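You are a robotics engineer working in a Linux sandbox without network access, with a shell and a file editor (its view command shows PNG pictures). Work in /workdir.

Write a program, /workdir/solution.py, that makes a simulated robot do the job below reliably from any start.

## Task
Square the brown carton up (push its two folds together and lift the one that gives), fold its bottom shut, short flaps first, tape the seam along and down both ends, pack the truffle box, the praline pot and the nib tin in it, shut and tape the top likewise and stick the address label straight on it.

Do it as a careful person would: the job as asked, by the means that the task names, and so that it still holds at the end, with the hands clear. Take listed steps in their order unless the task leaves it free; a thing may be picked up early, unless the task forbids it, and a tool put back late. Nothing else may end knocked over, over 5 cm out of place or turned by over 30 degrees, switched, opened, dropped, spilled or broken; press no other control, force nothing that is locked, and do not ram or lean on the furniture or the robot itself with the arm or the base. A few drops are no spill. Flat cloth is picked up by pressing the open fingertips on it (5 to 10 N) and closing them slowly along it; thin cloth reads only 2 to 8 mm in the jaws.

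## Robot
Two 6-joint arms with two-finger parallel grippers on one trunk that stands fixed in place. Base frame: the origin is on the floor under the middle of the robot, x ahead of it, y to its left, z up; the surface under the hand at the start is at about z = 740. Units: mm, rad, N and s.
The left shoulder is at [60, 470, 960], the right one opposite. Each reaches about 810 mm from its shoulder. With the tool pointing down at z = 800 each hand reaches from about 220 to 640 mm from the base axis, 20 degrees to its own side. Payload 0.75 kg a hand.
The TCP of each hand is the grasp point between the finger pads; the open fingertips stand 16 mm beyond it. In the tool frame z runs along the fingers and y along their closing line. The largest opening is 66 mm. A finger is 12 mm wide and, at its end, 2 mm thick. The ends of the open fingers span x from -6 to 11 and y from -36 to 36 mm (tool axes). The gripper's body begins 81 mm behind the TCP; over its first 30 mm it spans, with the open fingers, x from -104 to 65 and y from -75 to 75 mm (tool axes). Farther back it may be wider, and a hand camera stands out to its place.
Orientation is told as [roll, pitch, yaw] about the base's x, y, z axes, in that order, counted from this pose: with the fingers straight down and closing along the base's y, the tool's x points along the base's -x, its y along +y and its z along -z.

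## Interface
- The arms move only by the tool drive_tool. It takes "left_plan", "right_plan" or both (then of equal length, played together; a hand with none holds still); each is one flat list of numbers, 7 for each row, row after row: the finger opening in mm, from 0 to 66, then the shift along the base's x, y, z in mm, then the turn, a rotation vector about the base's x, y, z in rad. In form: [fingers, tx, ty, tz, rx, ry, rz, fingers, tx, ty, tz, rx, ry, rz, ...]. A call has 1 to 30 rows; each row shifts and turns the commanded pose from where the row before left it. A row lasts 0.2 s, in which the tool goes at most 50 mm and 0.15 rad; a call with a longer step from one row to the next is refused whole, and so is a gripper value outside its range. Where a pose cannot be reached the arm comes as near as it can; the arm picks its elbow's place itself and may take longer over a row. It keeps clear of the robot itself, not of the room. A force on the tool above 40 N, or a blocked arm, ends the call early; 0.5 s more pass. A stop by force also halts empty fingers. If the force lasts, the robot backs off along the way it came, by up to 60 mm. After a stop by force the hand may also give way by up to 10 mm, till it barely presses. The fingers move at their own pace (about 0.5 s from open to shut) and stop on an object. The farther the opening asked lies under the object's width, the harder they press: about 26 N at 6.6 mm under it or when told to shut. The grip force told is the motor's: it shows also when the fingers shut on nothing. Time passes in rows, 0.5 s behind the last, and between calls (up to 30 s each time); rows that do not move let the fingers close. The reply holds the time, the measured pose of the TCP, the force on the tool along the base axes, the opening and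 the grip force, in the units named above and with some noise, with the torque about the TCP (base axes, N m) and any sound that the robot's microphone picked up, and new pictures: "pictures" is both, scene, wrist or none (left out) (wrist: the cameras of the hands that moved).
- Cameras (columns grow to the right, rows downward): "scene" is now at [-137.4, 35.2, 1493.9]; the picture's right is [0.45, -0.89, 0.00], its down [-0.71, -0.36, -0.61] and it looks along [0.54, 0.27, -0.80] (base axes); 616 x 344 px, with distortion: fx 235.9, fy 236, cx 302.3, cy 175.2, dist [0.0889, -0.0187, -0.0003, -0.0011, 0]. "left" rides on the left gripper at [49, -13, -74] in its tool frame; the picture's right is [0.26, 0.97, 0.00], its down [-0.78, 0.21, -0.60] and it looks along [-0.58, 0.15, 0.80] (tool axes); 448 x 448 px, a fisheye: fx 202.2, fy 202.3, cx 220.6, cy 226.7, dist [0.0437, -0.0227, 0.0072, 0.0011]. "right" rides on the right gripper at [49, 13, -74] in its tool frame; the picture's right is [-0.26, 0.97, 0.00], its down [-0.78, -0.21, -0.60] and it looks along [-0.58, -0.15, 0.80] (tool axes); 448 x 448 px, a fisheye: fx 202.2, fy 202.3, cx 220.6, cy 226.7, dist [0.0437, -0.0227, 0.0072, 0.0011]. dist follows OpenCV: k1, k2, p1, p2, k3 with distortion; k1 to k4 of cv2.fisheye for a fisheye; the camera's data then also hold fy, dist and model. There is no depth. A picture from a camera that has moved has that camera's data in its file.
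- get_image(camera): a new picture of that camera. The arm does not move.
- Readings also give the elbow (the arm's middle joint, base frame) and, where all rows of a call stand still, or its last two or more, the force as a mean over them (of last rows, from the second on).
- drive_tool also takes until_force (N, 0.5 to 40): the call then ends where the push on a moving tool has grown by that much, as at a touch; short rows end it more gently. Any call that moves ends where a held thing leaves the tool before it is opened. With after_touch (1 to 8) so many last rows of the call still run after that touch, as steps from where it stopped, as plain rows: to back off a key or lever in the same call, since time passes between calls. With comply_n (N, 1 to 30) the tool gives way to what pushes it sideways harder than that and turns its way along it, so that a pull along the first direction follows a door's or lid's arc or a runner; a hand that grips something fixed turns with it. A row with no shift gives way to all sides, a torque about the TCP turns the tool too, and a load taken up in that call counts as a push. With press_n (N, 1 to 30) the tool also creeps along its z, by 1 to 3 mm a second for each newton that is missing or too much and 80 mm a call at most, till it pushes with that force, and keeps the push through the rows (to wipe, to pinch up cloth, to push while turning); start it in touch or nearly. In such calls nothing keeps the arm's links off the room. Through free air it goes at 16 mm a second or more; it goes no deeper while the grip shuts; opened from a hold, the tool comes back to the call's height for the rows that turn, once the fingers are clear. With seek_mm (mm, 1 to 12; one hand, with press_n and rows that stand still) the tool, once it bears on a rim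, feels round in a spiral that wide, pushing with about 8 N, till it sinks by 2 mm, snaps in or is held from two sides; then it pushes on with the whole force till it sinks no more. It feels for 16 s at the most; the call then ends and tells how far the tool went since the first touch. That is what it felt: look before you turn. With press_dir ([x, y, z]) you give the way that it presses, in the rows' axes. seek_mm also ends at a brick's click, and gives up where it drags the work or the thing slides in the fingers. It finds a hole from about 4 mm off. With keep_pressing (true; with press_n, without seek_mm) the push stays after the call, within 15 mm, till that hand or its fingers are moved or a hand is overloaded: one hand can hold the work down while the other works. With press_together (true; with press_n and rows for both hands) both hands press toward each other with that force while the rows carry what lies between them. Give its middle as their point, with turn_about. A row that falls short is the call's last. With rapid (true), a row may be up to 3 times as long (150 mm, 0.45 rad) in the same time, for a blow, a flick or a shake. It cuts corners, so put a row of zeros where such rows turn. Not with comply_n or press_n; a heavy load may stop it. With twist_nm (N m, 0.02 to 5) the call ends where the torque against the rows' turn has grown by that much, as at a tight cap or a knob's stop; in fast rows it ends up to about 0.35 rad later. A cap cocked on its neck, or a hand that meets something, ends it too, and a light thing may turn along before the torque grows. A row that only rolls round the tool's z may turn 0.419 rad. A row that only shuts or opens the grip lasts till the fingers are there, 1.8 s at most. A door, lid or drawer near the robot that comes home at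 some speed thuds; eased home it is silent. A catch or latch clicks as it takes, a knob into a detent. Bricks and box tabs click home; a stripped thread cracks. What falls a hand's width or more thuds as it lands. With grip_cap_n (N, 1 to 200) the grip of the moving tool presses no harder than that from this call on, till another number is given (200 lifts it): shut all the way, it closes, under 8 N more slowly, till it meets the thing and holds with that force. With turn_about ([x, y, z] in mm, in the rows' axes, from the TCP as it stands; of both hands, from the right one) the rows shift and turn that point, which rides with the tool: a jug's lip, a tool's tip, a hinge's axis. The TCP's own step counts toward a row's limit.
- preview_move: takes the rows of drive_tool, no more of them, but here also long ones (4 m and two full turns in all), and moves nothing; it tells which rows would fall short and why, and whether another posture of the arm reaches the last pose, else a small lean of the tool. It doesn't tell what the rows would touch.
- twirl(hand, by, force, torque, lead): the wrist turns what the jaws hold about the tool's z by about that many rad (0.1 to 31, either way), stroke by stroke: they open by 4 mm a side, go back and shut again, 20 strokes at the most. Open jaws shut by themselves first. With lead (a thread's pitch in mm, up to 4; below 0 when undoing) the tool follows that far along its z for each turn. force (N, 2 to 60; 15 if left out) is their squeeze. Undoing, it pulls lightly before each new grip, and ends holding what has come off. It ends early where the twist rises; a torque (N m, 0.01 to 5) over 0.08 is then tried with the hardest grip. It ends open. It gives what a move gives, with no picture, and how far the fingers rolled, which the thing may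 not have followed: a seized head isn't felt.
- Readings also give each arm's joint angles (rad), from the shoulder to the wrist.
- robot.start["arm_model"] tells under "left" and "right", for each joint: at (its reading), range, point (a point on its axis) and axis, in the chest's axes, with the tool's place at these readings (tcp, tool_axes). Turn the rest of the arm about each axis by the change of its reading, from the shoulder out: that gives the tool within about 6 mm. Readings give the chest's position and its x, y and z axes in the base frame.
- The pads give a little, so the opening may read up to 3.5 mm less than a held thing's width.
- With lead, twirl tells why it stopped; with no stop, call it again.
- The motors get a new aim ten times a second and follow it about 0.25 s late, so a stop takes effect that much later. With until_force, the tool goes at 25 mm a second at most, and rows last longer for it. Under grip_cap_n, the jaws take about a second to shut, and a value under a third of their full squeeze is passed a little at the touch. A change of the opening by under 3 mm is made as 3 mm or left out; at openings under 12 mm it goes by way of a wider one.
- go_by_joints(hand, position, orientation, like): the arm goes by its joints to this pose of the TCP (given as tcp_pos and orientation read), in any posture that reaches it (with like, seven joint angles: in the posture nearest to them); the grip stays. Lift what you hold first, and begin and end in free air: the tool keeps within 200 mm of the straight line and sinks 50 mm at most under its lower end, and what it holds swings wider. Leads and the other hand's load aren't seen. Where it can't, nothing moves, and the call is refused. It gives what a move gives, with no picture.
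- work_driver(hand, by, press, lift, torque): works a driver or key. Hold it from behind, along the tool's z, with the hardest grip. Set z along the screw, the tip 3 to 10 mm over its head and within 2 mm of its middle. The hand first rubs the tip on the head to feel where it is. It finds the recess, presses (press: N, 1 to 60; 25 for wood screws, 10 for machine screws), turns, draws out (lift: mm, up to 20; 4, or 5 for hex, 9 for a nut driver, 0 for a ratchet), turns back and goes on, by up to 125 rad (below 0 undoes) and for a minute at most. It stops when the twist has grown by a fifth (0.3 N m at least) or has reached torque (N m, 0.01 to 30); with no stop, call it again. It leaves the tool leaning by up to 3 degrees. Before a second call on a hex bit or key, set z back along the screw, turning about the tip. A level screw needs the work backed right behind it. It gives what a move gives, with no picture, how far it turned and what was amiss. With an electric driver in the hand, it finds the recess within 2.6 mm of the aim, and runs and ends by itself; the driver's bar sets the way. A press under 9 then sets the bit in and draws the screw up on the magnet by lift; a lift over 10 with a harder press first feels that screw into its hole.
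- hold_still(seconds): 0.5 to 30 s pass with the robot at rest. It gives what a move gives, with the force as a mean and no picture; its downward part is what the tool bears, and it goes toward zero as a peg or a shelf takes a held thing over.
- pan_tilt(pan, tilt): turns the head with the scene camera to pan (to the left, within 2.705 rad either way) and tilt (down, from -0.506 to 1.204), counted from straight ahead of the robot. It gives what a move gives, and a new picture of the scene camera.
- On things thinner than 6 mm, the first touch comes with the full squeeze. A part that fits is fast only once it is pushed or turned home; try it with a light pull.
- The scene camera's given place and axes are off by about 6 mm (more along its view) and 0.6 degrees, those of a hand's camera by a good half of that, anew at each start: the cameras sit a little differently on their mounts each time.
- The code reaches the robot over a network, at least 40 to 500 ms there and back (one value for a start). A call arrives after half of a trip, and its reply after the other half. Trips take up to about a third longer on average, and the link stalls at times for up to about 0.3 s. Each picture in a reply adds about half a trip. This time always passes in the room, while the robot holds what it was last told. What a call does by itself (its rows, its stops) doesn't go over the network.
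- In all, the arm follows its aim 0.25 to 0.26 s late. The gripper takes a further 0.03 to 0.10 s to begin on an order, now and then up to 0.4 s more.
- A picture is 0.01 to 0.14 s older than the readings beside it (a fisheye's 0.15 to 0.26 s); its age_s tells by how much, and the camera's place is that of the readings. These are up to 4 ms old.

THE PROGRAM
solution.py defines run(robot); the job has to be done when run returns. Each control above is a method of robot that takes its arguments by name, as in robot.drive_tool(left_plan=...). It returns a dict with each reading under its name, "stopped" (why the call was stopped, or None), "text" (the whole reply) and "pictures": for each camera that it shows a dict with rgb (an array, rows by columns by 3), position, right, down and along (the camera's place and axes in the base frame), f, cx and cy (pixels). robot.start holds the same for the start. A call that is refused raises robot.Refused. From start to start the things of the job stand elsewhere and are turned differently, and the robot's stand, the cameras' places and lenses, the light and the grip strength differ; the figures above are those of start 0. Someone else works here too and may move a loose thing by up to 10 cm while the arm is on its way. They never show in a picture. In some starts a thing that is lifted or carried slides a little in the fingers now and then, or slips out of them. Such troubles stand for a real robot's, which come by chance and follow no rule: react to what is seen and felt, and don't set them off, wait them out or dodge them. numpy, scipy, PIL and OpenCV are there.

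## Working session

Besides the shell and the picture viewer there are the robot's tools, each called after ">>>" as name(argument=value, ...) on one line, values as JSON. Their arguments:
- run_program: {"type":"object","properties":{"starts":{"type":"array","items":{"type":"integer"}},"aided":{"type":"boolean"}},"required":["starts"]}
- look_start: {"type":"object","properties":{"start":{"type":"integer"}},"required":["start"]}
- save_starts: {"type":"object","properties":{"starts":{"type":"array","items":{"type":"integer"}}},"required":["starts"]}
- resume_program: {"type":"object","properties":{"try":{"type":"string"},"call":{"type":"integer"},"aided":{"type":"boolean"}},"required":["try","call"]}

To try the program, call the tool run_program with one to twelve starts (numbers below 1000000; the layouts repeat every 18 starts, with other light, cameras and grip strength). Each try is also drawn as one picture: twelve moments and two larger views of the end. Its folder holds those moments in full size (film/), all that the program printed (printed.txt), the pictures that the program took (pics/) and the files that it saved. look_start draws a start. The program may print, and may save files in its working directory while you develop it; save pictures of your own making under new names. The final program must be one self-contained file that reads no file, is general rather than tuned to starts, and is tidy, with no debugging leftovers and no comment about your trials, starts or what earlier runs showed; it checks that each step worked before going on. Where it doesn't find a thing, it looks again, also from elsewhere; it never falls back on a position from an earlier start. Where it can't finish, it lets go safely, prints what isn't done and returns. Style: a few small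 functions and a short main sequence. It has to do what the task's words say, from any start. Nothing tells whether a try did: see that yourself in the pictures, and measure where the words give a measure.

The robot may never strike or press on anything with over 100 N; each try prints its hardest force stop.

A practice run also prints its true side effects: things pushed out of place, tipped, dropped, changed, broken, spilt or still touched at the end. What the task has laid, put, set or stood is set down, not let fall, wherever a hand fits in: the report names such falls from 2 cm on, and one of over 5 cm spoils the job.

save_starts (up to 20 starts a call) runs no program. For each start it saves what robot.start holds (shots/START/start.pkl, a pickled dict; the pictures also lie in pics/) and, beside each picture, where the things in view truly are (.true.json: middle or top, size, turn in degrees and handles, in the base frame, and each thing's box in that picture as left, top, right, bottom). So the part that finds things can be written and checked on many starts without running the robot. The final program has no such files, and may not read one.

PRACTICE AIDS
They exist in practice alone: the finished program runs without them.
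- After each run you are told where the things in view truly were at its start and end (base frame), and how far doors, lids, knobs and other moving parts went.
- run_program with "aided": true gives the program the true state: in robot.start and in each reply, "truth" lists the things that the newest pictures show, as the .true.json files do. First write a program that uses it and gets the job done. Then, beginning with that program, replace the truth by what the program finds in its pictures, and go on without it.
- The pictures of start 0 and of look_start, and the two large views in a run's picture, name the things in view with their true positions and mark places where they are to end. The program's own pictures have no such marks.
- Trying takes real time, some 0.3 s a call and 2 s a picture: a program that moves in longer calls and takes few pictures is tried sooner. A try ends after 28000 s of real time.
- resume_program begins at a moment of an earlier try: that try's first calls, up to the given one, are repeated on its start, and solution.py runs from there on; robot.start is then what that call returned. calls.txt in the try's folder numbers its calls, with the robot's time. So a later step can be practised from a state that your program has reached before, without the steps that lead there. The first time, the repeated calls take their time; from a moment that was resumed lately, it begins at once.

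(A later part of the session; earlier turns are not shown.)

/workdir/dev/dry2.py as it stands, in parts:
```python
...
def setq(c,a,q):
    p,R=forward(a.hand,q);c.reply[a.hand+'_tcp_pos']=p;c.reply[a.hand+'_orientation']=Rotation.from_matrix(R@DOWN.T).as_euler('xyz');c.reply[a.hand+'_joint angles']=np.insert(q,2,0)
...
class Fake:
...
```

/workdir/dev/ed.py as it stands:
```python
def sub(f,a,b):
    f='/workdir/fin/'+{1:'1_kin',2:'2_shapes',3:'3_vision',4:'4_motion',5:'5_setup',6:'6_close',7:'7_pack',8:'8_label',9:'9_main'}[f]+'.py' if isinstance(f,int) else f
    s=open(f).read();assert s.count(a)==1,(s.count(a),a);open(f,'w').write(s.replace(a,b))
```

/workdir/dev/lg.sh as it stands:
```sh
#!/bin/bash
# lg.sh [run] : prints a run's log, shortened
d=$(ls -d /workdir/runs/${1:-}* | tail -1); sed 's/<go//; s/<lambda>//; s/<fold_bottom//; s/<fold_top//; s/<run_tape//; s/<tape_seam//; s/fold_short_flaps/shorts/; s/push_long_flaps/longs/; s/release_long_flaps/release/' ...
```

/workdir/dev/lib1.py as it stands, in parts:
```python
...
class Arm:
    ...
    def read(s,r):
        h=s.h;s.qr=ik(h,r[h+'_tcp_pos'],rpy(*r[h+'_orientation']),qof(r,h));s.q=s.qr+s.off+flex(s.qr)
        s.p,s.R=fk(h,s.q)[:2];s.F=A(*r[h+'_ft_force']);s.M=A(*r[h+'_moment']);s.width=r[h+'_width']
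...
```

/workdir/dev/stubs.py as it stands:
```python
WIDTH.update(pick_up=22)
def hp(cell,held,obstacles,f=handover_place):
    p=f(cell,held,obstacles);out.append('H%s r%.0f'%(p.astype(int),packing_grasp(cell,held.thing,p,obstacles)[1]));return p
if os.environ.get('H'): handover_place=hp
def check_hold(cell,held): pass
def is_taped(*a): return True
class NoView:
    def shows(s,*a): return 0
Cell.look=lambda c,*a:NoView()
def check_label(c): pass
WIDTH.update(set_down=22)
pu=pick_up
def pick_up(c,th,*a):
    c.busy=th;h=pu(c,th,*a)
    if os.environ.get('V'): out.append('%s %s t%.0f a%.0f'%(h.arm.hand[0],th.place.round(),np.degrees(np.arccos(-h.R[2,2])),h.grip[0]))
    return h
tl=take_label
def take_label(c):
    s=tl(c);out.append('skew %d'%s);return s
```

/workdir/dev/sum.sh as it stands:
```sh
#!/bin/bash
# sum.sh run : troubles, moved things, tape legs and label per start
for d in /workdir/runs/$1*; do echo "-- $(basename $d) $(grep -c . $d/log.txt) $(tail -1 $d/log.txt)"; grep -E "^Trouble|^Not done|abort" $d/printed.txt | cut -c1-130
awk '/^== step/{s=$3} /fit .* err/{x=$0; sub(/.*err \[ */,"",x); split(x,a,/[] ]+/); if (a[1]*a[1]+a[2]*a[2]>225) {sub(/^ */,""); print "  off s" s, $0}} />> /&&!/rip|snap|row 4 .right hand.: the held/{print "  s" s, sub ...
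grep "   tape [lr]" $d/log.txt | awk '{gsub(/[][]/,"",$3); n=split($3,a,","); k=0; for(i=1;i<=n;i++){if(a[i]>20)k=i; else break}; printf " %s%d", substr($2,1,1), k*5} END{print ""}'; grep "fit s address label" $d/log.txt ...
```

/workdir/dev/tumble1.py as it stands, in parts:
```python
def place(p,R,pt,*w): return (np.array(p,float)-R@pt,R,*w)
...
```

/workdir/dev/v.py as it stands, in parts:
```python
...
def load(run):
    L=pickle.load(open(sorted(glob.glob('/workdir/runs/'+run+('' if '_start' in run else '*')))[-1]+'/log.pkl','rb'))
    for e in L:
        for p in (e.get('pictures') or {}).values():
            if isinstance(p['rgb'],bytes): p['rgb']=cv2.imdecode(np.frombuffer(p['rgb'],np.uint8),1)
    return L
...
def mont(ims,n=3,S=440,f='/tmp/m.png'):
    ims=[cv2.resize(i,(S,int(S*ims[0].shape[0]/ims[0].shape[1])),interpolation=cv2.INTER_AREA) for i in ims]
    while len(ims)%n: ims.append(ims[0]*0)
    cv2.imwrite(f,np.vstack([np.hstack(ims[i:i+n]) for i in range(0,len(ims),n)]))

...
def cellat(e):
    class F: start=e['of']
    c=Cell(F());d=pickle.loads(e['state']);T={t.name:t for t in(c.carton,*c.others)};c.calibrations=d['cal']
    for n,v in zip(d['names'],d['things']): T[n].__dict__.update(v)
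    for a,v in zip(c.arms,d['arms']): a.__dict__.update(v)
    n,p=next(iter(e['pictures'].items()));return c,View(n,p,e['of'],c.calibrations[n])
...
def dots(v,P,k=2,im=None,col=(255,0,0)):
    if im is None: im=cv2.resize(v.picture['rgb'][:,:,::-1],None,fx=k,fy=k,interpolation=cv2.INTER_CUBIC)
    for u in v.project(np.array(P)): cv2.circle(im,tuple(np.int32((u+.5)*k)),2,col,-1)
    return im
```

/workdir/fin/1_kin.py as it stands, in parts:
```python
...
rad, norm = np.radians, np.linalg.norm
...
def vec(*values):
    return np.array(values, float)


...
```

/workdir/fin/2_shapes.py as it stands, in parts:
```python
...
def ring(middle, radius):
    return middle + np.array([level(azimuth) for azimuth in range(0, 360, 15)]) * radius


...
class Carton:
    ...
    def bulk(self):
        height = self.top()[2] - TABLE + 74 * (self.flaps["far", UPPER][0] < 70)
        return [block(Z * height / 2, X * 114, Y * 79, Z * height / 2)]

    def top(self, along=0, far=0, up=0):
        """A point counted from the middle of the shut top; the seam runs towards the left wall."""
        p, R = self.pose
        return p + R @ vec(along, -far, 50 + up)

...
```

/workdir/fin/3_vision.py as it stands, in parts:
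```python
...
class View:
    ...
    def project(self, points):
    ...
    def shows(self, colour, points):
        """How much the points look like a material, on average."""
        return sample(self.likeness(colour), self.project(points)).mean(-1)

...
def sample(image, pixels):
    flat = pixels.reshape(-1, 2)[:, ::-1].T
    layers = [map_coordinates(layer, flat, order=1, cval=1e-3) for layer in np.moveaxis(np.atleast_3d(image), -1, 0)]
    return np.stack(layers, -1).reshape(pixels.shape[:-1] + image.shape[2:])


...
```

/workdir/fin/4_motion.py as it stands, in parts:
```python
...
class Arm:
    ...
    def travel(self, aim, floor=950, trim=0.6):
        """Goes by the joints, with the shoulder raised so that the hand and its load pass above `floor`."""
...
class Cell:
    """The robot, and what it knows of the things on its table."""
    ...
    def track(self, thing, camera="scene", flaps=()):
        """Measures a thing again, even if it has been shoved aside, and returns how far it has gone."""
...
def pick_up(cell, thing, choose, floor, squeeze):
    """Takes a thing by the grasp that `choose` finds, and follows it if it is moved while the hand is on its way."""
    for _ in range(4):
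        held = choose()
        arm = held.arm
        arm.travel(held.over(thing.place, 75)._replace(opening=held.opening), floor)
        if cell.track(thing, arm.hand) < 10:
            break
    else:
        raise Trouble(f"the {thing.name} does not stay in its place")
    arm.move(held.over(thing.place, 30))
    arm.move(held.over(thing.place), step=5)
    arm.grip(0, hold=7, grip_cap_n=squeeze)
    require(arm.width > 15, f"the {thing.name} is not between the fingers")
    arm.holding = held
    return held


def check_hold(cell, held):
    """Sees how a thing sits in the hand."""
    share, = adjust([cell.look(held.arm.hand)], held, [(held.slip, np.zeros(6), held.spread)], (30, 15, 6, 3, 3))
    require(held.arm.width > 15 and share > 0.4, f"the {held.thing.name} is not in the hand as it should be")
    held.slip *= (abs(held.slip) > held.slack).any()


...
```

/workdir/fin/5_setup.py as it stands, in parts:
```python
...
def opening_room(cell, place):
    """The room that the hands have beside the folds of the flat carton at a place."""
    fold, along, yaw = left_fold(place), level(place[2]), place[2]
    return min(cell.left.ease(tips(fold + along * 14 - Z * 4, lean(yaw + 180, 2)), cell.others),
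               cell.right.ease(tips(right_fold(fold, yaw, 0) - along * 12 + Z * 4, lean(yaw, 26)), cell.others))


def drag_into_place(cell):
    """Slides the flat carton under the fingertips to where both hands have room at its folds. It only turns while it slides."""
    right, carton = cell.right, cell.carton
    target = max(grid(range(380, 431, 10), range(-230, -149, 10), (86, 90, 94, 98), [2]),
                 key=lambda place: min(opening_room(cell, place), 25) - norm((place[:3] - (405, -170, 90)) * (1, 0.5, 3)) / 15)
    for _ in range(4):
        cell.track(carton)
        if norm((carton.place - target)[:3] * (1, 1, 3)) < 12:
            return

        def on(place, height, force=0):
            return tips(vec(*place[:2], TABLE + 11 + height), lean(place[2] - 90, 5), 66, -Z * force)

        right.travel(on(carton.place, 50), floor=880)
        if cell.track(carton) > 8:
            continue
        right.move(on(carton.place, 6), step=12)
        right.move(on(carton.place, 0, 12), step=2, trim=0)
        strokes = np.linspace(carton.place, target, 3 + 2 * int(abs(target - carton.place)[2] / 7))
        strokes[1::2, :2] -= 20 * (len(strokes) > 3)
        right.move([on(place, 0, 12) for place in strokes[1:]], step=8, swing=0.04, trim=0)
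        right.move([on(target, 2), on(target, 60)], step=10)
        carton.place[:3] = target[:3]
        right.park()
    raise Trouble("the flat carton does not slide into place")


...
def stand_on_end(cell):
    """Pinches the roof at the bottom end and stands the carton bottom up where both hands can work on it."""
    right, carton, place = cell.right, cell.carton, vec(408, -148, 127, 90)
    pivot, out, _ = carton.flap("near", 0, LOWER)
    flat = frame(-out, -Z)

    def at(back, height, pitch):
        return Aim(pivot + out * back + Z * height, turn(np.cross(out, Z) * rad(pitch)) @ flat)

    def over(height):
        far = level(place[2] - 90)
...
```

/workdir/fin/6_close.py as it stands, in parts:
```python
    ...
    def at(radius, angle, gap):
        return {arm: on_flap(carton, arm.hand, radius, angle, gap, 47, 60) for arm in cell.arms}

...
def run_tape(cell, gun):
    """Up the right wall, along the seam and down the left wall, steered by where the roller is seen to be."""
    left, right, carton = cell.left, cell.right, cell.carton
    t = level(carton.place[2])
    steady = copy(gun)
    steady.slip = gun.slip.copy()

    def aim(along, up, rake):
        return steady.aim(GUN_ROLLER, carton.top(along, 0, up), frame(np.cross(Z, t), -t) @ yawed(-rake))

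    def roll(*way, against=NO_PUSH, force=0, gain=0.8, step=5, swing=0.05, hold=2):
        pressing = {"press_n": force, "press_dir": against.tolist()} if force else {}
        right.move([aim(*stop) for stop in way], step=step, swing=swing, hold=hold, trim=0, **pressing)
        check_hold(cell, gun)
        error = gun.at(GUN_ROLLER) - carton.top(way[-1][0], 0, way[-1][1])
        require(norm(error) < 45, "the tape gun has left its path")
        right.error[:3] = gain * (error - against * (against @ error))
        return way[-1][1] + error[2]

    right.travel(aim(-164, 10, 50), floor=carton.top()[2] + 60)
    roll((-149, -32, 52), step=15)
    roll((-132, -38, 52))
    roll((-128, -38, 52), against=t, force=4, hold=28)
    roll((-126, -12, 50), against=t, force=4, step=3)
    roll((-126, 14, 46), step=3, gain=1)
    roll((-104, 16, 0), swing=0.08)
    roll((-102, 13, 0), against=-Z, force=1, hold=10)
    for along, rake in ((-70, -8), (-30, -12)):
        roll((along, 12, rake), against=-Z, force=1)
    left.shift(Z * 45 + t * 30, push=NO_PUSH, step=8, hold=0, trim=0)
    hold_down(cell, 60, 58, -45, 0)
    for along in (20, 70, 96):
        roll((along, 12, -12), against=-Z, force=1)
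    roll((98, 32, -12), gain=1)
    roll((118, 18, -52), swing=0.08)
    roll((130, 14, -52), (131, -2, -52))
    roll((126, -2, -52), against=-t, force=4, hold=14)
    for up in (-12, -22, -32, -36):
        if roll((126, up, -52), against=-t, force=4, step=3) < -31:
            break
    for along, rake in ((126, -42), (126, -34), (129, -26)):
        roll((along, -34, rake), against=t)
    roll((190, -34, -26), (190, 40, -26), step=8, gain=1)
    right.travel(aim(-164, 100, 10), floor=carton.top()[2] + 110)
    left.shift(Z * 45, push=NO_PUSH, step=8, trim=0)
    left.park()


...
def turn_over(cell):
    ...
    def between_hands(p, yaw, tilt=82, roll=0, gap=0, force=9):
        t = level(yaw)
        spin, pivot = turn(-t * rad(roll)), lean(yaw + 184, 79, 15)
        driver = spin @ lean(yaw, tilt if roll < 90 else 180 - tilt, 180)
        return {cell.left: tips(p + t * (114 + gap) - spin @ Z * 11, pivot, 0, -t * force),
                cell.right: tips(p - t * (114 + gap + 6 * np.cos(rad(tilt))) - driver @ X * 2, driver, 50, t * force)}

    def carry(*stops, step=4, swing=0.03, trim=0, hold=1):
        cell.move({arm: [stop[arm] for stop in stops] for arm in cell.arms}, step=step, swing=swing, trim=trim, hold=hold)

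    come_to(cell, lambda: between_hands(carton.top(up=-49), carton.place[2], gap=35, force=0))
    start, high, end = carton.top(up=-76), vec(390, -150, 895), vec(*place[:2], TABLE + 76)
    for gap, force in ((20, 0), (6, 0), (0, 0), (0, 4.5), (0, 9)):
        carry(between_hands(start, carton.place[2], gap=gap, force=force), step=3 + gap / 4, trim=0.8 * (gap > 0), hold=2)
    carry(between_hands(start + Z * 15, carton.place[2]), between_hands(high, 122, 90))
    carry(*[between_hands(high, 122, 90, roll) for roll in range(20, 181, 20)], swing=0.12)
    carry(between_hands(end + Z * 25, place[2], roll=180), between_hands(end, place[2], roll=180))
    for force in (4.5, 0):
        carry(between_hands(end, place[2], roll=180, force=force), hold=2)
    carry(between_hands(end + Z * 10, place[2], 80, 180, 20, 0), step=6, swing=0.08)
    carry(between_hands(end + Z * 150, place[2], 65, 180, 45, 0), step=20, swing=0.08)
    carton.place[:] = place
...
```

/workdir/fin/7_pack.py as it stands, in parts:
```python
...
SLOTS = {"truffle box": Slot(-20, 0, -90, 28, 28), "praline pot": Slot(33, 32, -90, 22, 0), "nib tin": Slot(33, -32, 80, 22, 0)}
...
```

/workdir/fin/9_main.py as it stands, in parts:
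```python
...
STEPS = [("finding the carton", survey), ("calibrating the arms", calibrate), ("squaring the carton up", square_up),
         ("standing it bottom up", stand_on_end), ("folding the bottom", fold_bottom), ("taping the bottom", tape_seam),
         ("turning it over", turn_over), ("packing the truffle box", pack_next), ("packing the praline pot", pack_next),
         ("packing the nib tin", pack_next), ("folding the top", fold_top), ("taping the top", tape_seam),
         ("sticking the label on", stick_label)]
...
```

```bash
cd /workdir
dev/sum.sh 077 | grep -v "^Trouble\|^Not done"; for s in 5 7 15; do dev/lg.sh 077_start$s | awk '/== step 6/{p++} p==1' | grep -v "\^\^\|^$\|~~" | cut -c1-130 | head -9 | grep -v "^  File\|^    "; done
```

```text
-- 077_start15 402 == end call 371 cpu 14
  off s0 4 fit s carton [425,-165,90,2] q 99 err [-5.3 15.  -0.   0. ] z747
  off s1 5 fit s carton [425,-165,90,2] q 99 err [-5.2 15.  -0.1  0. ] z747
  s4    >> stopped in row 4 (right hand): the held thing left the tool; the commanded pose is now the measured one
  s4    >> stopped in row 4 (right hand): the held thing left the tool; the commanded pose is now the measured one
 l55 r40
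  68 fit s address label [565,151,1] q 100 err [-0.3  0.5  1.2] z815
-- 077_start4 773 == end call 754 cpu 35
  s4    >> stopped in row 7 (right hand): the held thing left the tool; the commanded pose is now the measured one
  s4    >> stopped in row 7 (right hand): the held thing left the tool; the commanded pose is now the measured one
  s8       held [58] slip [0,0,0,-1,0,-4] vs truth [0,4,0] tilt 0
 l40 r40 l40 r40
  754 fit s address label [411,-142,124] q 84 err [1.7 4.8 0.3] z840
-- 077_start5 325 == end call 310 cpu 11
  s4    >> stopped in row 4 (right hand): the held thing left the tool; the commanded pose is now the measured one
 l60 r35
  70 fit s address label [675,180,37] q 100 err [-5.1  7.3  0.7] z815
-- 077_start7 295 == end call 287 cpu 13
  off s0 4 fit s carton [460,-199,82,2] q 96 err [  5.5 -19.5  -2.    0. ] z747
  off s1 5 fit s carton [459,-199,82,2] q 96 err [  5.4 -19.6  -2.    0. ] z747
 l35 r35
  69 fit s address label [634,192,-17] q 97 err [-4.4 -2.5 -0.9] z815
-- 077_start9 698 == end call 685 cpu 22
  s4    >> stopped in row 6 (right hand): the held thing left the tool; the commanded pose is now the measured one
  s4    >> stopped in row 6 (right hand): the held thing left the tool; the commanded pose is now the measured one
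  s8       held [46] slip [0,3,0,2,0,6] vs truth [-10,-1,-8] tilt 0
  s8       held [53] slip [0,5,0,-4,0,-5] vs truth [-3,-2,-1] tilt 0
  s10    >> stopped in row 6 (right hand): the held thing left the tool; the commanded pose is now the measured one
  s10    >> stopped in row 6 (right hand): the held thing left the tool; the commanded pose is now the measured one
 l60 r40 l65 r40
  685 fit s address label [420,-142,123] q 69 err [-5.3  1.1  0.7] z840
== step 6 turning it over call 282 cpu 11
283 travel<come_to L[300,-18,1090] e[-3,0,1] F[-3,6,0] w0.0 
284 travel<come_to L[301,-27,853] e[-3,-2,-4] F[-1,4,3] w0.0 
<run_path>.Trouble: the right arm cannot reach its aim
285 stand_back<attempt R[318,-433,1075] e[0,-1,8] F[4,2,3] w65.8 
== step 6 turning it over call 257 cpu 12
258 travel<come_to L[334,4,1091] e[0,1,1] F[-2,6,0] w0.0 
259 travel<come_to L[311,-20,850] e[-1,-1,-7] F[-2,3,4] w0.0 
260 travel<come_to R[516,-282,869] e[2,-1,3] F[2,1,2] w49.9 
  261 fit s carton [413,-150,127,92] q 96 err [-3.  -4.2  0.1  4.9] z864
== step 6 turning it over call 337 cpu 13
338 travel<come_to L[342,15,1092] e[2,1,0] F[-1,1,1] w0.0 
339 travel<come_to L[318,-10,849] e[-3,0,-8] F[-3,5,3] w0.0 
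340 travel<come_to R[517,-273,868] e[-1,2,3] F[2,0,1] w49.7 
  341 fit s carton [420,-142,127,91] q 95 err [1.8 1.2 0.3 2.6] z864
```

```bash
cd /workdir && cat > dev/redo.py <<'E'
# redo.py run step : dry-runs one step from a saved state (with that start's calibration), prints the tightest margins
import sys;RUN,STEP=sys.argv[1].split(','),int(sys.argv[2]);sys.argv[1:]=[]
exec(open('/workdir/dev/dry2.py').read().split('for k in [int(x)')[0])
for run in RUN:
  for dp in eval(os.environ.get('DP','[(0,0,0)]')):
    f=Fake();f.start=dict(START);c=Cell(f);N=[0,0];W={};out=[]
    d=pickle.loads(pickle.load(open(glob.glob('/workdir/runs/'+run)[0]+'/state%d.pkl'%STEP,'rb'))[1]);T={t.name:t for t in(c.carton,*c.others)};c.calibrations=d['cal'];c.__dict__.update(d['cell'])
    for n,v in zip(d['names'],d['things']): T[n].__dict__.update(v)
    c.goods=[g for g in c.goods if g.name in d['names']]
    for a,v in zip(c.arms,d['arms']): a.__dict__.update(v);setq(c,a,a.aim)
    c.carton.place[:3]+=dp;p0=c.carton.place[:3].round();step=STEPS[STEP][1]
    try: step(c)
    except Exception: out.append(traceback.format_exc()[-300:])
    print(run[4:],p0,*out,*['%s=%.0f(%s)'%(n,v,t) for n,(v,t) in W.items() if v<float(os.environ.get('M',8)) and 'jump' not in n])
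E
M=12 python3 dev/redo.py 077_start5,077_start7,077_start15,077_start4,077_start9,076_start6 6; python3 - <<'E'
import pickle,glob,numpy as np
np.set_printoptions(precision=1,suppress=True,linewidth=200)
for f in sorted(glob.glob('/workdir/runs/07[67]*/state4.pkl')):
    d=pickle.loads(pickle.load(open(f,'rb'))[1]);print(f[14:25],*[np.r_[d['cal'][h][6:12]*100,d['cal'][h][12:15]] for h in('left','right')])
E
```

```text
start5 [ 408. -151.  129.] Ldeck=8(turn_over:252) Rlim=-2(turn_over:252q2)
start7 [ 413. -150.  127.] Ldeck=8(turn_over:252) Rlim=-1(turn_over:252q2)
start15 [ 419. -141.  127.] Llim=12(turn_over:254q4) Ldeck=8(turn_over:252) Rlim=-1(turn_over:252q2)
start4 [ 408. -150.  125.] Ldeck=8(turn_over:252) Rlim=8(turn_over:252q2)
start9 [ 407. -151.  127.] Ldeck=8(turn_over:252) Rlim=5(turn_over:252q2)
start6 [ 406. -142.  126.] Ldeck=8(turn_over:252) Rlim=8(turn_over:252q2)
076_start2/ [-0.4  0.2  0.3  0.4 -0.5 -4.8 -2.1  0.6  0.4] [ 0.9  0.4 -0.6 -1.3  1.8  5.  -0.1  0.3 -1.4]
076_start3/ [ 1.5 -0.5  0.4 -6.7  3.  -2.5  2.6 -1.1 -2.6] [-1.   0.1 -0.7  4.4  1.6  0.7  2.7 -0.2 -0.8]
076_start6/ [ 0.4  0.2  0.5 -1.4  4.   5.9  2.9  0.7 -0.1] [-0.2  0.6 -0.9  1.2  4.1  3.2  2.6  0.3  0.8]
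077_start15 [-2.9 -0.7 -0.3  9.4  0.7  5.8  0.3  3.8 -4.4] [ 1.8  0.6 -1.2 -5.6 -0.3  3.8 -3.2  2.8 -1.1]
077_start4/ [ 1.8  0.3 -0.2 -7.1 -1.3 -5.2 -2.5  0.7 -2.1] [ 0.1  0.4 -0.5  1.6 -1.   5.4  0.3  2.3 -0.6]
077_start5/ [-1.1  0.5  0.1  3.9  1.9 -0.2 -1.9  4.3 -0.5] [-1.1 -0.3  0.1  3.9  0.7 -3.3 -1.1  0.2 -0.3]
077_start7/ [-0.5  0.1  0.5  3.   0.6 10.1  2.3 -1.5  1. ] [-1.8  0.2 -0.9  3.7  2.7  3.7 -5.3 -2.7 -2.6]
077_start9/ [-1.  -0.5  0.2  4.2  1.3  1.8  0.4  1.3 -2.9] [-0.2 -0.  -0.3  0.8  4.  10.4  1.1 -1.4 -0.8]
```

```bash
cd /workdir && for st in 4 5 6; do echo step $st; DP='[(0,0,0),(-6,-4,-3),(-6,-4,-6),(-18,-12,-3)]' M=10 python3 dev/redo.py 077_start15,077_start4 $st | sed 's/Ldeck=8.turn_over:252.//'; done
```

```text
step 4
start15 [ 414. -145.  129.]
start15 [ 408. -149.  126.]
start15 [ 408. -149.  123.] Llim=-4(fold_bottom:88q3) Lreach=0(fold_bottom:88)
start15 [ 396. -157.  126.]
start4 [ 408. -146.  127.]
start4 [ 402. -150.  124.] Lreach=6(fold_bottom:88)
start4 [ 402. -150.  121.] Llim=-4(fold_bottom:88q3) Lreach=-0(fold_bottom:90)
start4 [ 390. -158.  124.] Lreach=10(fold_bottom:88)
step 5
start15 [ 418. -144.  126.] Rreach=0(run_tape:192)
start15 [ 412. -148.  123.] Rlim=-3(run_tape:192q3) Rreach=-5(run_tape:185)
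start15 [ 412. -148.  120.] Rlim=-3(run_tape:192q3) Rreach=-5(run_tape:188)
start15 [ 400. -156.  123.] Rreach=-1(run_tape:185)
start4 [ 408. -153.  125.] Rreach=5(run_tape:192)
start4 [ 402. -157.  122.] Rlim=-4(run_tape:185q3) Rreach=-5(run_tape:185)
start4 [ 402. -157.  119.] Rlim=-4(run_tape:184q3) Rreach=-5(run_tape:188)
start4 [ 390. -165.  122.] Rreach=3(run_tape:185)
step 6
start15 [ 419. -141.  127.]  Rlim=-1(turn_over:252q2)
start15 [ 413. -145.  124.] Ldeck=8(turn_over:257) Rlim=8(turn_over:252q2)
start15 [ 413. -145.  121.] Llim=-1(turn_over:252q4) Ldeck=8(turn_over:257)
start15 [ 401. -153.  124.] 
start4 [ 408. -150.  125.]  Rlim=8(turn_over:252q2)
start4 [ 402. -154.  122.]  Rgun=4(turn_over:249)
start4 [ 402. -154.  119.] Ldeck=8(turn_over:257) Rgun=-6(turn_over:249)
start4 [ 390. -162.  122.]  Rgun=-7(turn_over:249)
```

```bash
cd /workdir && for s in 4 5 15; do echo "-- $s"; dev/lg.sh 077_start$s | grep -E "^== step|held.*roller|>>|   tape |^<run" | sed 's/  */ /g; s/ held .* slip//; s/vs truth//; s/ >> heard://; s/roller//' | awk '/^== step/{buf=""; n=0; hd=$0} {buf=buf (/^ \[/?"\n":"") $0} /^<run.*(tape)/{print hd; m=split(buf,a,"\n"); for(i=(m>11?m-10:2);i<=m;i++) if (m<22) print a[i]; if (m>=22) for(i=3;i<=m;i++) print a[i]}' | cut -c1-130; done
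```

```text
-- 4
== step 5 taping the bottom call 177 cpu 22
 [0,-2,1,2,0,-3]  [-151,-7,-24]  [2,-8,-1]
 [0,-2,1,2,0,-3]  [-131,0,-40]  [1,-7,-2] rip
 [0,-2,1,2,0,-3]  [-127,-1,-41]  [1,-7,-1] rip
 [0,-2,3,1,0,-2]  [-127,0,-18]  [0,-6,-1] rip
 [-1,-3,3,1,0,-2]  [-103,4,15]  [0,-6,-2]
 [0,-2,1,0,0,-3]  [-113,3,15]  [-1,-6,0]
 [0,-2,1,0,0,-4]  [-104,-2,11]  [-2,-7,0]
 [0,-2,2,0,0,-3]  [-76,-2,12]  [0,-7,0] snap, rip
 [0,-4,2,0,0,-3]  [-44,-2,12]  [-3,-7,1] rip, rip
 [0,-4,2,0,0,-2]  [16,0,12]  [-2,-7,1] rip, rip
 [0,-4,2,0,0,-3]  [67,-1,12]  [-3,-4,1] rip
 [0,-5,2,0,0,-2]  [94,0,12]  [-3,-6,1]
 [0,-4,2,0,0,-3]  [111,10,15]  [-2,-5,1]
 [0,-4,2,-1,0,-2]  [121,-4,31]  [-1,-6,3]
 [0,-4,2,-1,0,-3]  [130,-1,-3]  [-2,-5,4]
 [1,-5,-4,-2,0,-3]  [122,3,-18]  [-3,-5,3] rip
 [1,-5,-4,-2,0,-3]  [122,1,-18]  [-3,-5,3]
 [1,-5,-4,-2,0,-3]  [122,1,-24]  [-5,-4,3]
 [2,-5,-5,-2,0,-3]  [122,0,-32]  [-3,-5,2] snap
 [1,-6,-6,-3,0,-3]  [127,3,-33]  [-2,-6,0]
 [1,-6,-6,-3,0,-2]  [131,1,-31]  [-1,-7,-1]
 [1,-7,-6,-3,0,-2]  [134,0,-31]  [-3,-6,-2]
 [1,-2,-4,-2,0,-4]  [155,-12,39]  [-5,-5,1]
 [0,-1,0,-4,0,-5]  [-427,2,-71]  [6,-8,-3] tape scene [86,11,44,73,70,70,74,73,69,76,76,75,78,77,76]<run_path>.Trouble: the tape d
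== step 11 taping the top call 554 cpu 31
 [0,-2,1,0,0,-3]  [-151,-8,-26]  [0,-7,-2]
 [0,-2,1,0,0,-3]  [-131,-1,-40]  [1,-6,-2] rip
 [0,-2,1,0,0,-3]  [-128,-1,-41]  [1,-6,-1] rip
 [-1,-2,3,0,0,-3]  [-128,-1,-19]  [2,-7,-1] rip
 [-1,-2,3,0,0,-3]  [-111,0,19]  [0,-7,-3]
 [0,-2,2,-1,0,-4]  [-110,2,18]  [-2,-6,-1]
 [0,-2,2,-1,0,-4]  [-104,-3,11]  [-2,-7,0] rip, rip
 [0,-2,1,-1,0,-4]  [-74,-3,12]  [-1,-8,0] rip
 [0,-3,2,-1,0,-4]  [-41,-1,13]  [-2,-6,0] rip, rip
 [0,-6,2,-1,0,-3]  [18,6,12]  [-4,-5,1] rip
 [0,-6,2,-1,0,-3]  [68,1,12]  [-3,-4,0] rip
 [0,-6,2,-1,0,-3]  [95,0,12]  [-5,-6,0]
 [0,-5,2,-1,0,-3]  [104,9,17]  [-3,-4,0]
 [0,-5,1,-1,0,-3]  [123,-8,30]  [-1,-5,4]
 [0,-5,1,-1,0,-3]  [132,-2,2]  [-2,-5,4]
 [0,-4,-2,-3,0,-4]  [121,1,-17]  [-3,-5,4] rip
 [0,-4,-4,-3,0,-4]  [120,1,-26]  [-5,-5,5]
 [0,-4,-4,-3,0,-3]  [120,1,-28]  [-4,-7,5]
 [0,-4,-4,-3,0,-3]  [121,0,-33]  [-4,-6,3]
 [1,-5,-4,-3,0,-4]  [120,-2,-23]  [-6,-3,3] snap
 [1,-5,-4,-3,0,-3]  [120,-2,-23]  [-6,-5,1]
 [1,-5,-4,-3,0,-3]  [123,-2,-22]  [-5,-6,0]
 [0,-5,2,-1,0,-3]  [144,6,33]  [-4,-5,2]<run_path>.Trouble: the tape gun has left its path
-- 5
== step 5 taping the bottom call 166 cpu 9
 [0,-18,1,3,0,-2]  [-512,-19,-101]  [8,-4,-2]
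 [-1,-4,1,0,0,-3]  [-153,-53,-25]  [4,0,-2]<run_path>.Trouble: the tape gun has left its path
-- 15
== step 5 taping the bottom call 173 cpu 10
 [0,-9,1,3,0,-1]  [-149,-8,-24]  [-2,-2,-3]
 [-1,-8,1,3,0,-1]  [-132,1,-39]  [-1,-2,-2] rip
 [0,-8,1,3,0,-1]  [-127,0,-40]  [-1,0,-2] rip
 [-1,-8,2,3,0,-1]  [-127,1,-17]  [-1,-2,-1] rip
 [-1,-9,2,3,0,-1]  [-103,-2,17]  [-2,-2,-2]
 [0,-8,1,3,0,-2]  [-110,4,15]  [-2,-3,0]
 [0,-8,1,3,0,-2]  [-103,-1,12]  [-3,-3,0] rip
 [0,-8,2,3,0,-1]  [-75,-2,12]  [-4,-2,1] rip
 [0,-9,2,3,0,-1]  [-41,-3,13]  [-4,-1,0] rip, rip
 [0,-9,2,3,0,-1]  [18,-3,13]  [-3,-2,0] rip
 [0,-9,2,3,0,-1]  [68,-1,13]  [-4,0,0] rip
 [0,-9,2,3,0,-1]  [96,-1,12]  [-4,-2,0]
 [0,-9,2,3,0,-1]  [106,10,18]  [-3,-2,0]
 [0,-9,2,2,0,-1]  [118,-4,29]  [-2,0,3]
 [0,-9,2,2,0,-1]  [130,-2,0]  [-2,0,3] rip
 [0,-9,-1,2,0,-1]  [123,3,-13]  [-4,-1,4] rip
 [1,-11,-2,1,0,-1]  [123,3,-22]  [-6,-1,4]
 [2,-12,-3,2,0,-1]  [122,3,-27]  [-4,-1,3] rip
 [2,-12,-5,1,1,-1]  [122,2,-45]  [-6,0,4] rip, snap, rip
 [2,-12,-5,1,1,-1]  [119,-1,-24]  [-5,1,2] snap
 [2,-12,-5,1,1,-1]  [120,0,-24]  [-5,0,1]
 [2,-13,-5,1,1,-1]  [124,1,-22]  [-3,-1,0]
 [0,-13,2,3,0,-1]  [140,6,37]  [-3,0,2]<run_path>.Trouble: the tape gun has left its path
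```

```bash
cd /workdir && dev/lg.sh 077_start9 | awk '/== step 2/{p=1} /== step 3/{p=0} p' | grep "fit" | awk '{print $5}' | uniq | tr '\n' ' '; dev/lg.sh 077_start9 | awk '/== step 2/{p=1} p' | grep drag | sed -n 6,15p | cut -c1-100; for s in 4 5 7 15; do dev/lg.sh 077_start$s | awk '/== step 2/{p=1} /== step 3/{p=0} p' | grep "fit" | awk '{print $5}' | uniq | tr '\n' ' '; echo; done;  V=1 L=2 python3 dev/dry2.py 9 4 5 7 15 | cut -c1-40
```

```text
[484,-144,98,2] [485,-143,97,2] [413,-175,96,2] [411,-174,95,2] [409,-173,95,2] [408,-173,95,2] [409,-173,95,2] [407,-173,95,2] [407,-172,95,2] [407,-173,95,2] [407,-172,95,2] [407,-173,95,2] [407,-172,95,2] [406,-173,94,2] [406,-172,94,2] [406,-171,94,2] [406,-172,94,2] [407,-171,94,2] [404,-173,93,2] [412,-211,89,99] [408,-199,89,91] 79 travel<drag_into_place R[415,-173,821] e[3,2,4] F[0,0,3] w66.0 
81 drag_into_place<square_up R[410,-176,772] e[-1,-1,-1] F[0,0,2] w66.0 
82 drag_into_place<square_up R[410,-177,769] e[-2,-2,2] F[-3,-4,25] w65.8 
83 drag_into_place<square_up R[406,-177,769] e[7,-7,2] F[8,2,11] w65.7 
84 drag_into_place<square_up R[397,-170,826] e[-2,0,-1] F[1,0,-5] w66.0 
87 travel<drag_into_place R[412,-174,817] e[2,0,0] F[-4,-3,2] w66.0 
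89 drag_into_place<square_up R[410,-174,772] e[0,-1,0] F[0,1,2] w66.0 
90 drag_into_place<square_up R[408,-175,769] e[-2,-1,2] F[-2,-4,25] w66.0 
91 drag_into_place<square_up R[405,-176,769] e[6,-6,2] F[8,4,9] w65.9 
92 drag_into_place<square_up R[397,-170,827] e[-1,0,0] F[1,0,-5] w66.0 
[387,-219,103,2] [387,-219,102,2] [380,-188,92,2] [379,-187,92,2] [383,-182,89,2] [383,-182,88,2] [396,-207,86,98] [400,-196,86,92] 
[503,-125,90,2] [389,-180,90,2] [389,-181,90,2] [397,-209,86,98] [390,-202,87,90] 
[450,-184,83,2] [450,-183,83,2] [386,-160,92,2] [383,-156,93,2] [384,-156,93,2] [392,-210,90,98] [385,-190,89,91] 
[431,-180,90,2] [431,-179,90,2] [409,-169,90,2] [408,-166,90,2] [410,-208,86,99] [404,-184,86,91] 
9 [ 400. -170.   90.] | calls 26 t 77
4 [ 380. -180.   86.] | calls 26 t 78
5 [ 400. -180.   94.] | calls 26 t 77
7 [ 390. -150.   94.] | calls 26 t 77
15 [ 400. -150.   90.] | calls 26 t 74
```

```bash
cd /workdir && python3 - <<'E'
exec(open('/workdir/dev/ed.py').read())
sub(5,'''    for _ in range(4):
        cell.track(carton)
        if norm((carton.place - target)[:3] * (1, 1, 3)) < 12:
            return
''','''    for tolerance in (14, 18, 24, 30):
        cell.track(carton)
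        if norm((carton.place - target)[:3] * (1, 1, 3)) < tolerance and opening_room(cell, carton.place) > 3:
            return
''')
sub(5,"3 + 2 * int(abs(target - carton.place)[2] / 7))","3 + 2 * round(abs(target - carton.place)[2] / 7))")
sub(5,"vec(408, -148, 127, 90)","vec(401, -152, 126.5, 90)")
sub(6,'''    steady = copy(gun)
    steady.slip = gun.slip.copy()
''','''    steady = copy(gun)
''')
sub(6,'''    right.travel(aim(-164, 10, 50), floor=carton.top()[2] + 60)
''','''    right.travel(aim(-170, 25, 50), floor=carton.top()[2] + 60)
    check_hold(cell, gun)
    steady.slip = gun.slip.copy()
    roll((-164, 10, 50))
''')
sub(6,'''    roll((-102, 13, 0), against=-Z, force=1, hold=10)
    for along, rake in ((-70, -8), (-30, -12)):
        roll((along, 12, rake), against=-Z, force=1)
''','''    roll((-102, 13, 0), against=-Z, force=2, hold=24)
    for along, rake in ((-70, -8), (-30, -12)):
        roll((along, 12, rake), against=-Z, force=1.5)
''')
sub(6,"roll((along, 12, -12), against=-Z, force=1)","roll((along, 12, -12), against=-Z, force=1.5)")
sub(6,'''    for up in (-12, -22, -32, -36):
        if roll((126, up, -52), against=-t, force=4, step=3) < -31:''','''    for up in (-10, -18, -26, -32):
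        if roll((126, up, -52), against=-t, force=4, step=3) < -27:''')
sub(6,'''    roll((190, -34, -26), (190, 40, -26), step=8, gain=1)
''','''    for along, up in ((150, -30), (155, -25), (155, 40)):
        roll((along, up, -26), step=8, gain=1)
''')
sub(6,'''    for gap, force in ((20, 0), (6, 0), (0, 0), (0, 4.5), (0, 9)):
        carry(between_hands(start, carton''','''    for gap, force in ((20, 0), (6, 0), (0, 0), (0, 4.5), (0, 9)):
        carry(between_hands(start + Z * gap * 0.7, carton''')
sub(6,"carton.top(up=-49), carton.place[2], gap=35","carton.top(up=-40), carton.place[2], gap=32")
sub(6,"start, high, end = carton.top(up=-76)","start, high, end = carton.top(up=-75)")
E
for st in 5 6; do echo step $st; DP='[(0,0,0),(-7,-4,-.5)]' M=10 python3 dev/redo.py 077_start15,077_start4,077_start5,077_start7 $st | sed 's/Ldeck=8.turn_over:25..//'; done
```

```text
step 5
start15 [ 418. -144.  126.] Rreach=3(run_tape:187)
start15 [ 411. -148.  126.] Rreach=4(run_tape:187)
start4 [ 408. -153.  125.] Rreach=6(run_tape:187)
start4 [ 401. -157.  125.] Rreach=8(run_tape:187)
start5 [ 409. -153.  129.]
start5 [ 402. -157.  129.]
start7 [ 414. -153.  127.]
start7 [ 407. -157.  127.]
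step 6
start15 [ 419. -141.  127.] Ldeck=8(turn_over:260) Rlim=2(turn_over:255q2)
start15 [ 412. -145.  126.] Ldeck=8(turn_over:260) Rlim=7(turn_over:255q2)
start4 [ 408. -150.  125.] 
start4 [ 401. -154.  125.] 
start5 [ 408. -151.  129.]  Rlim=2(turn_over:255q2)
start5 [ 401. -155.  129.]  Rlim=6(turn_over:255q2)
start7 [ 413. -150.  127.]  Rlim=2(turn_over:255q2)
start7 [ 406. -154.  127.] Ldeck=8(turn_over:260) Rlim=7(turn_over:255q2)
```

```bash
cd /workdir && cat > /tmp/a.py <<'E'
exec(open('/workdir/dev/v.py').read())
ims=[]
for run in('077_start4','077_start9'):
    L=[e for e in load(run) if e.get('call')=='get_image' and e['tag'].startswith('pack_next') and 'right' in e['pictures']]
    for e,mk in zip(L,(truffle_box,praline_pot,nib_tin)):
        c,v=cellat(e);g=mk();s=SLOTS[g.name];g.place[:]=*c.carton.top(s.along,s.far)[:2],c.carton.place[2]+90
        im=dots(v,g.at(g.bulk[-1]+Z*8)[::(3 if g.round else 1)]);ims.append(im[40:640,150:750])
mont(ims,3,380)
E
python3 /tmp/a.py
```

```text
(no output)
```

View /tmp/m.png

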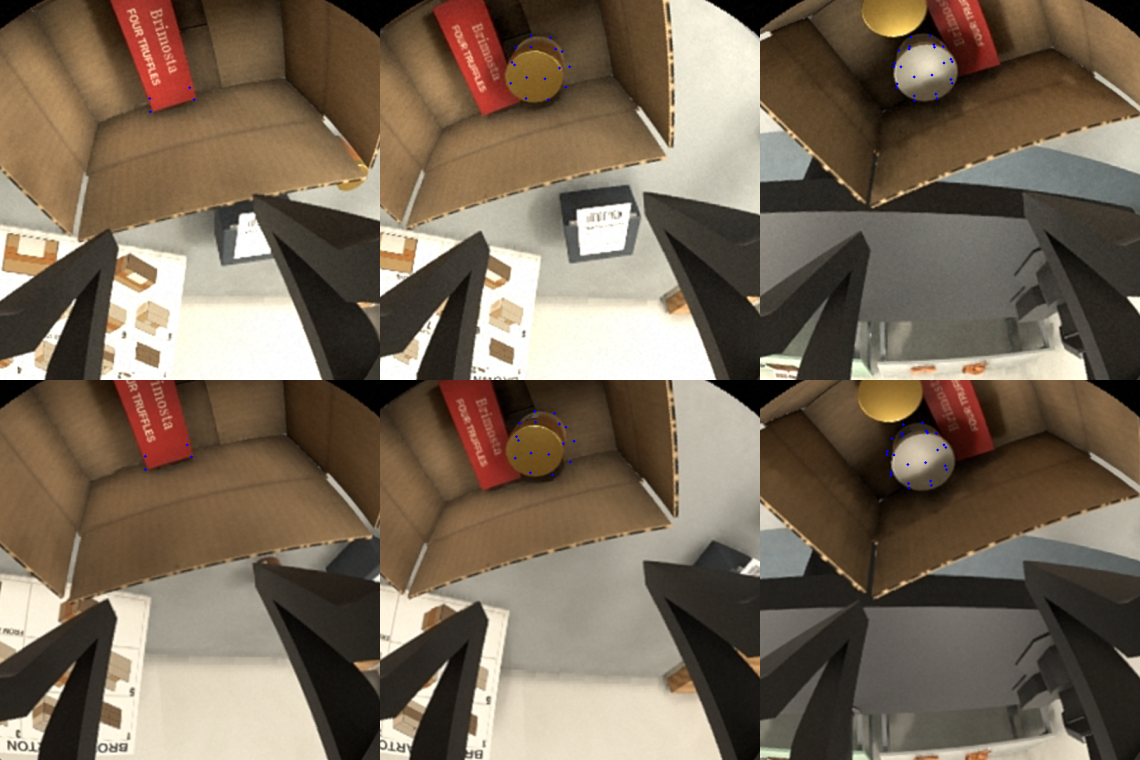

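```bash
cd /workdir && cat > /tmp/a.py <<'E'
exec(open('/workdir/dev/v.py').read())
ims=[]
for run in('077_start4','077_start9'):
    L=[e for e in load(run) if e.get('call')=='get_image' and e['tag'].startswith('pack_next') and 'right' in e['pictures']]
    for e,mk in zip(L,(truffle_box,praline_pot,nib_tin)):
        c,v=cellat(e);g=mk();s=SLOTS[g.name];g.place[:]=*c.carton.top(s.along,s.far)[:2],c.carton.place[2]+90
        P=g.at(ring(Z*(g.size[2]+8),14));rgb=sample(v.rgb,v.project(P));w=np.log(rgb[:,0]/rgb[:,2])
        print(g.name,v.shows('red',P).round(2),v.shows('gold',P).round(2),w.min().round(2),w.max().round(2),rgb[:,1].min().round(2))
for run in('077_start9','076_start6'):
    L=load(run);st=0
    for e in L:
        st=e.get('step',st)
        if e.get('call')=='get_image' and e['tag'].startswith('check_hold<lift') and st in(8,9):
            c,v=cellat(e);ims.append(cv2.resize(v.picture['rgb'][:,:,::-1],(300,300)))
mont(ims,4,280)
E
python3 /tmp/a.py; for r in 077_start9 076_start6 077_start4; do dev/lg.sh $r | awk '/== step 8/{p=1} /== step 10/{p=0} p' | grep held | sed 's/  */ /g; s/ held//; s/ slip//; s/vs truth//; s/tilt//' | paste - - ; done
```

```text
truffle box 0.77 0.0 0.42 1.25 0.3
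praline pot 0.25 1.0 1.0 1.17 0.47
nib tin 0.02 0.0 0.06 0.31 0.4
truffle box 0.78 0.0 0.48 1.25 0.29
praline pot 0.26 1.0 1.01 1.19 0.48
nib tin 0.01 0.0 0.08 0.21 0.51
 [46] [0,3,0,2,0,6]  [-10,-1,-8]  0	 [78] [0,3,0,2,0,5]  [-9,-3,-8]  4
 [53] [0,5,0,-4,0,-5]  [-3,-2,-1]  0	 [73] [0,-1,0,-1,0,-4]  [-7,-3,0]  6
 [91] [0,1,0,0,0,0]  [-5,-2,-1]  1	 [91] [0,1,0,0,0,0]  [-5,-2,0]  0
 [91] [0,1,1,-1,0,-11]  [-6,-4,7]  1	 [132] [0,-3,0,0,-1,-4]  [-3,1,1]  3
 [70] [0,1,0,0,0,-1]  [-7,2,0]  0	 [87] [0,1,0,1,0,-1]  [-7,2,-1]  0
 [71] [0,1,0,3,0,-5]  [-8,1,0]  1	 [77] [0,1,0,3,0,-4]  [-7,1,1]  1
 [91] [1,-3,1,0,-1,-1]  [-5,2,0]  1	 [50] [0,-4,1,2,0,-14]  [-7,2,11]  0
 [62] [1,0,1,0,-1,-9]  [-5,1,3]  0	 [136] [1,-2,2,-1,-2,-6]  [-4,2,1]  3
 [88] [0,0,0,4,1,-1]  [-3,4,-1]  1	 [92] [0,2,0,1,0,0]  [0,4,-1]  0
 [58] [0,0,0,-1,0,-4]  [0,4,0]  0	 [77] [0,1,0,0,0,-4]  [0,4,-1]  1
 [92] [0,-1,0,0,0,-1]  [0,3,0]  1	 [95] [0,0,0,-1,0,-1]  [0,3,0]  0
 [83] [0,1,-1,-1,1,-3]  [1,4,0]  1	 [90] [0,-3,0,-1,-1,-2]  [-2,4,0]  3
```

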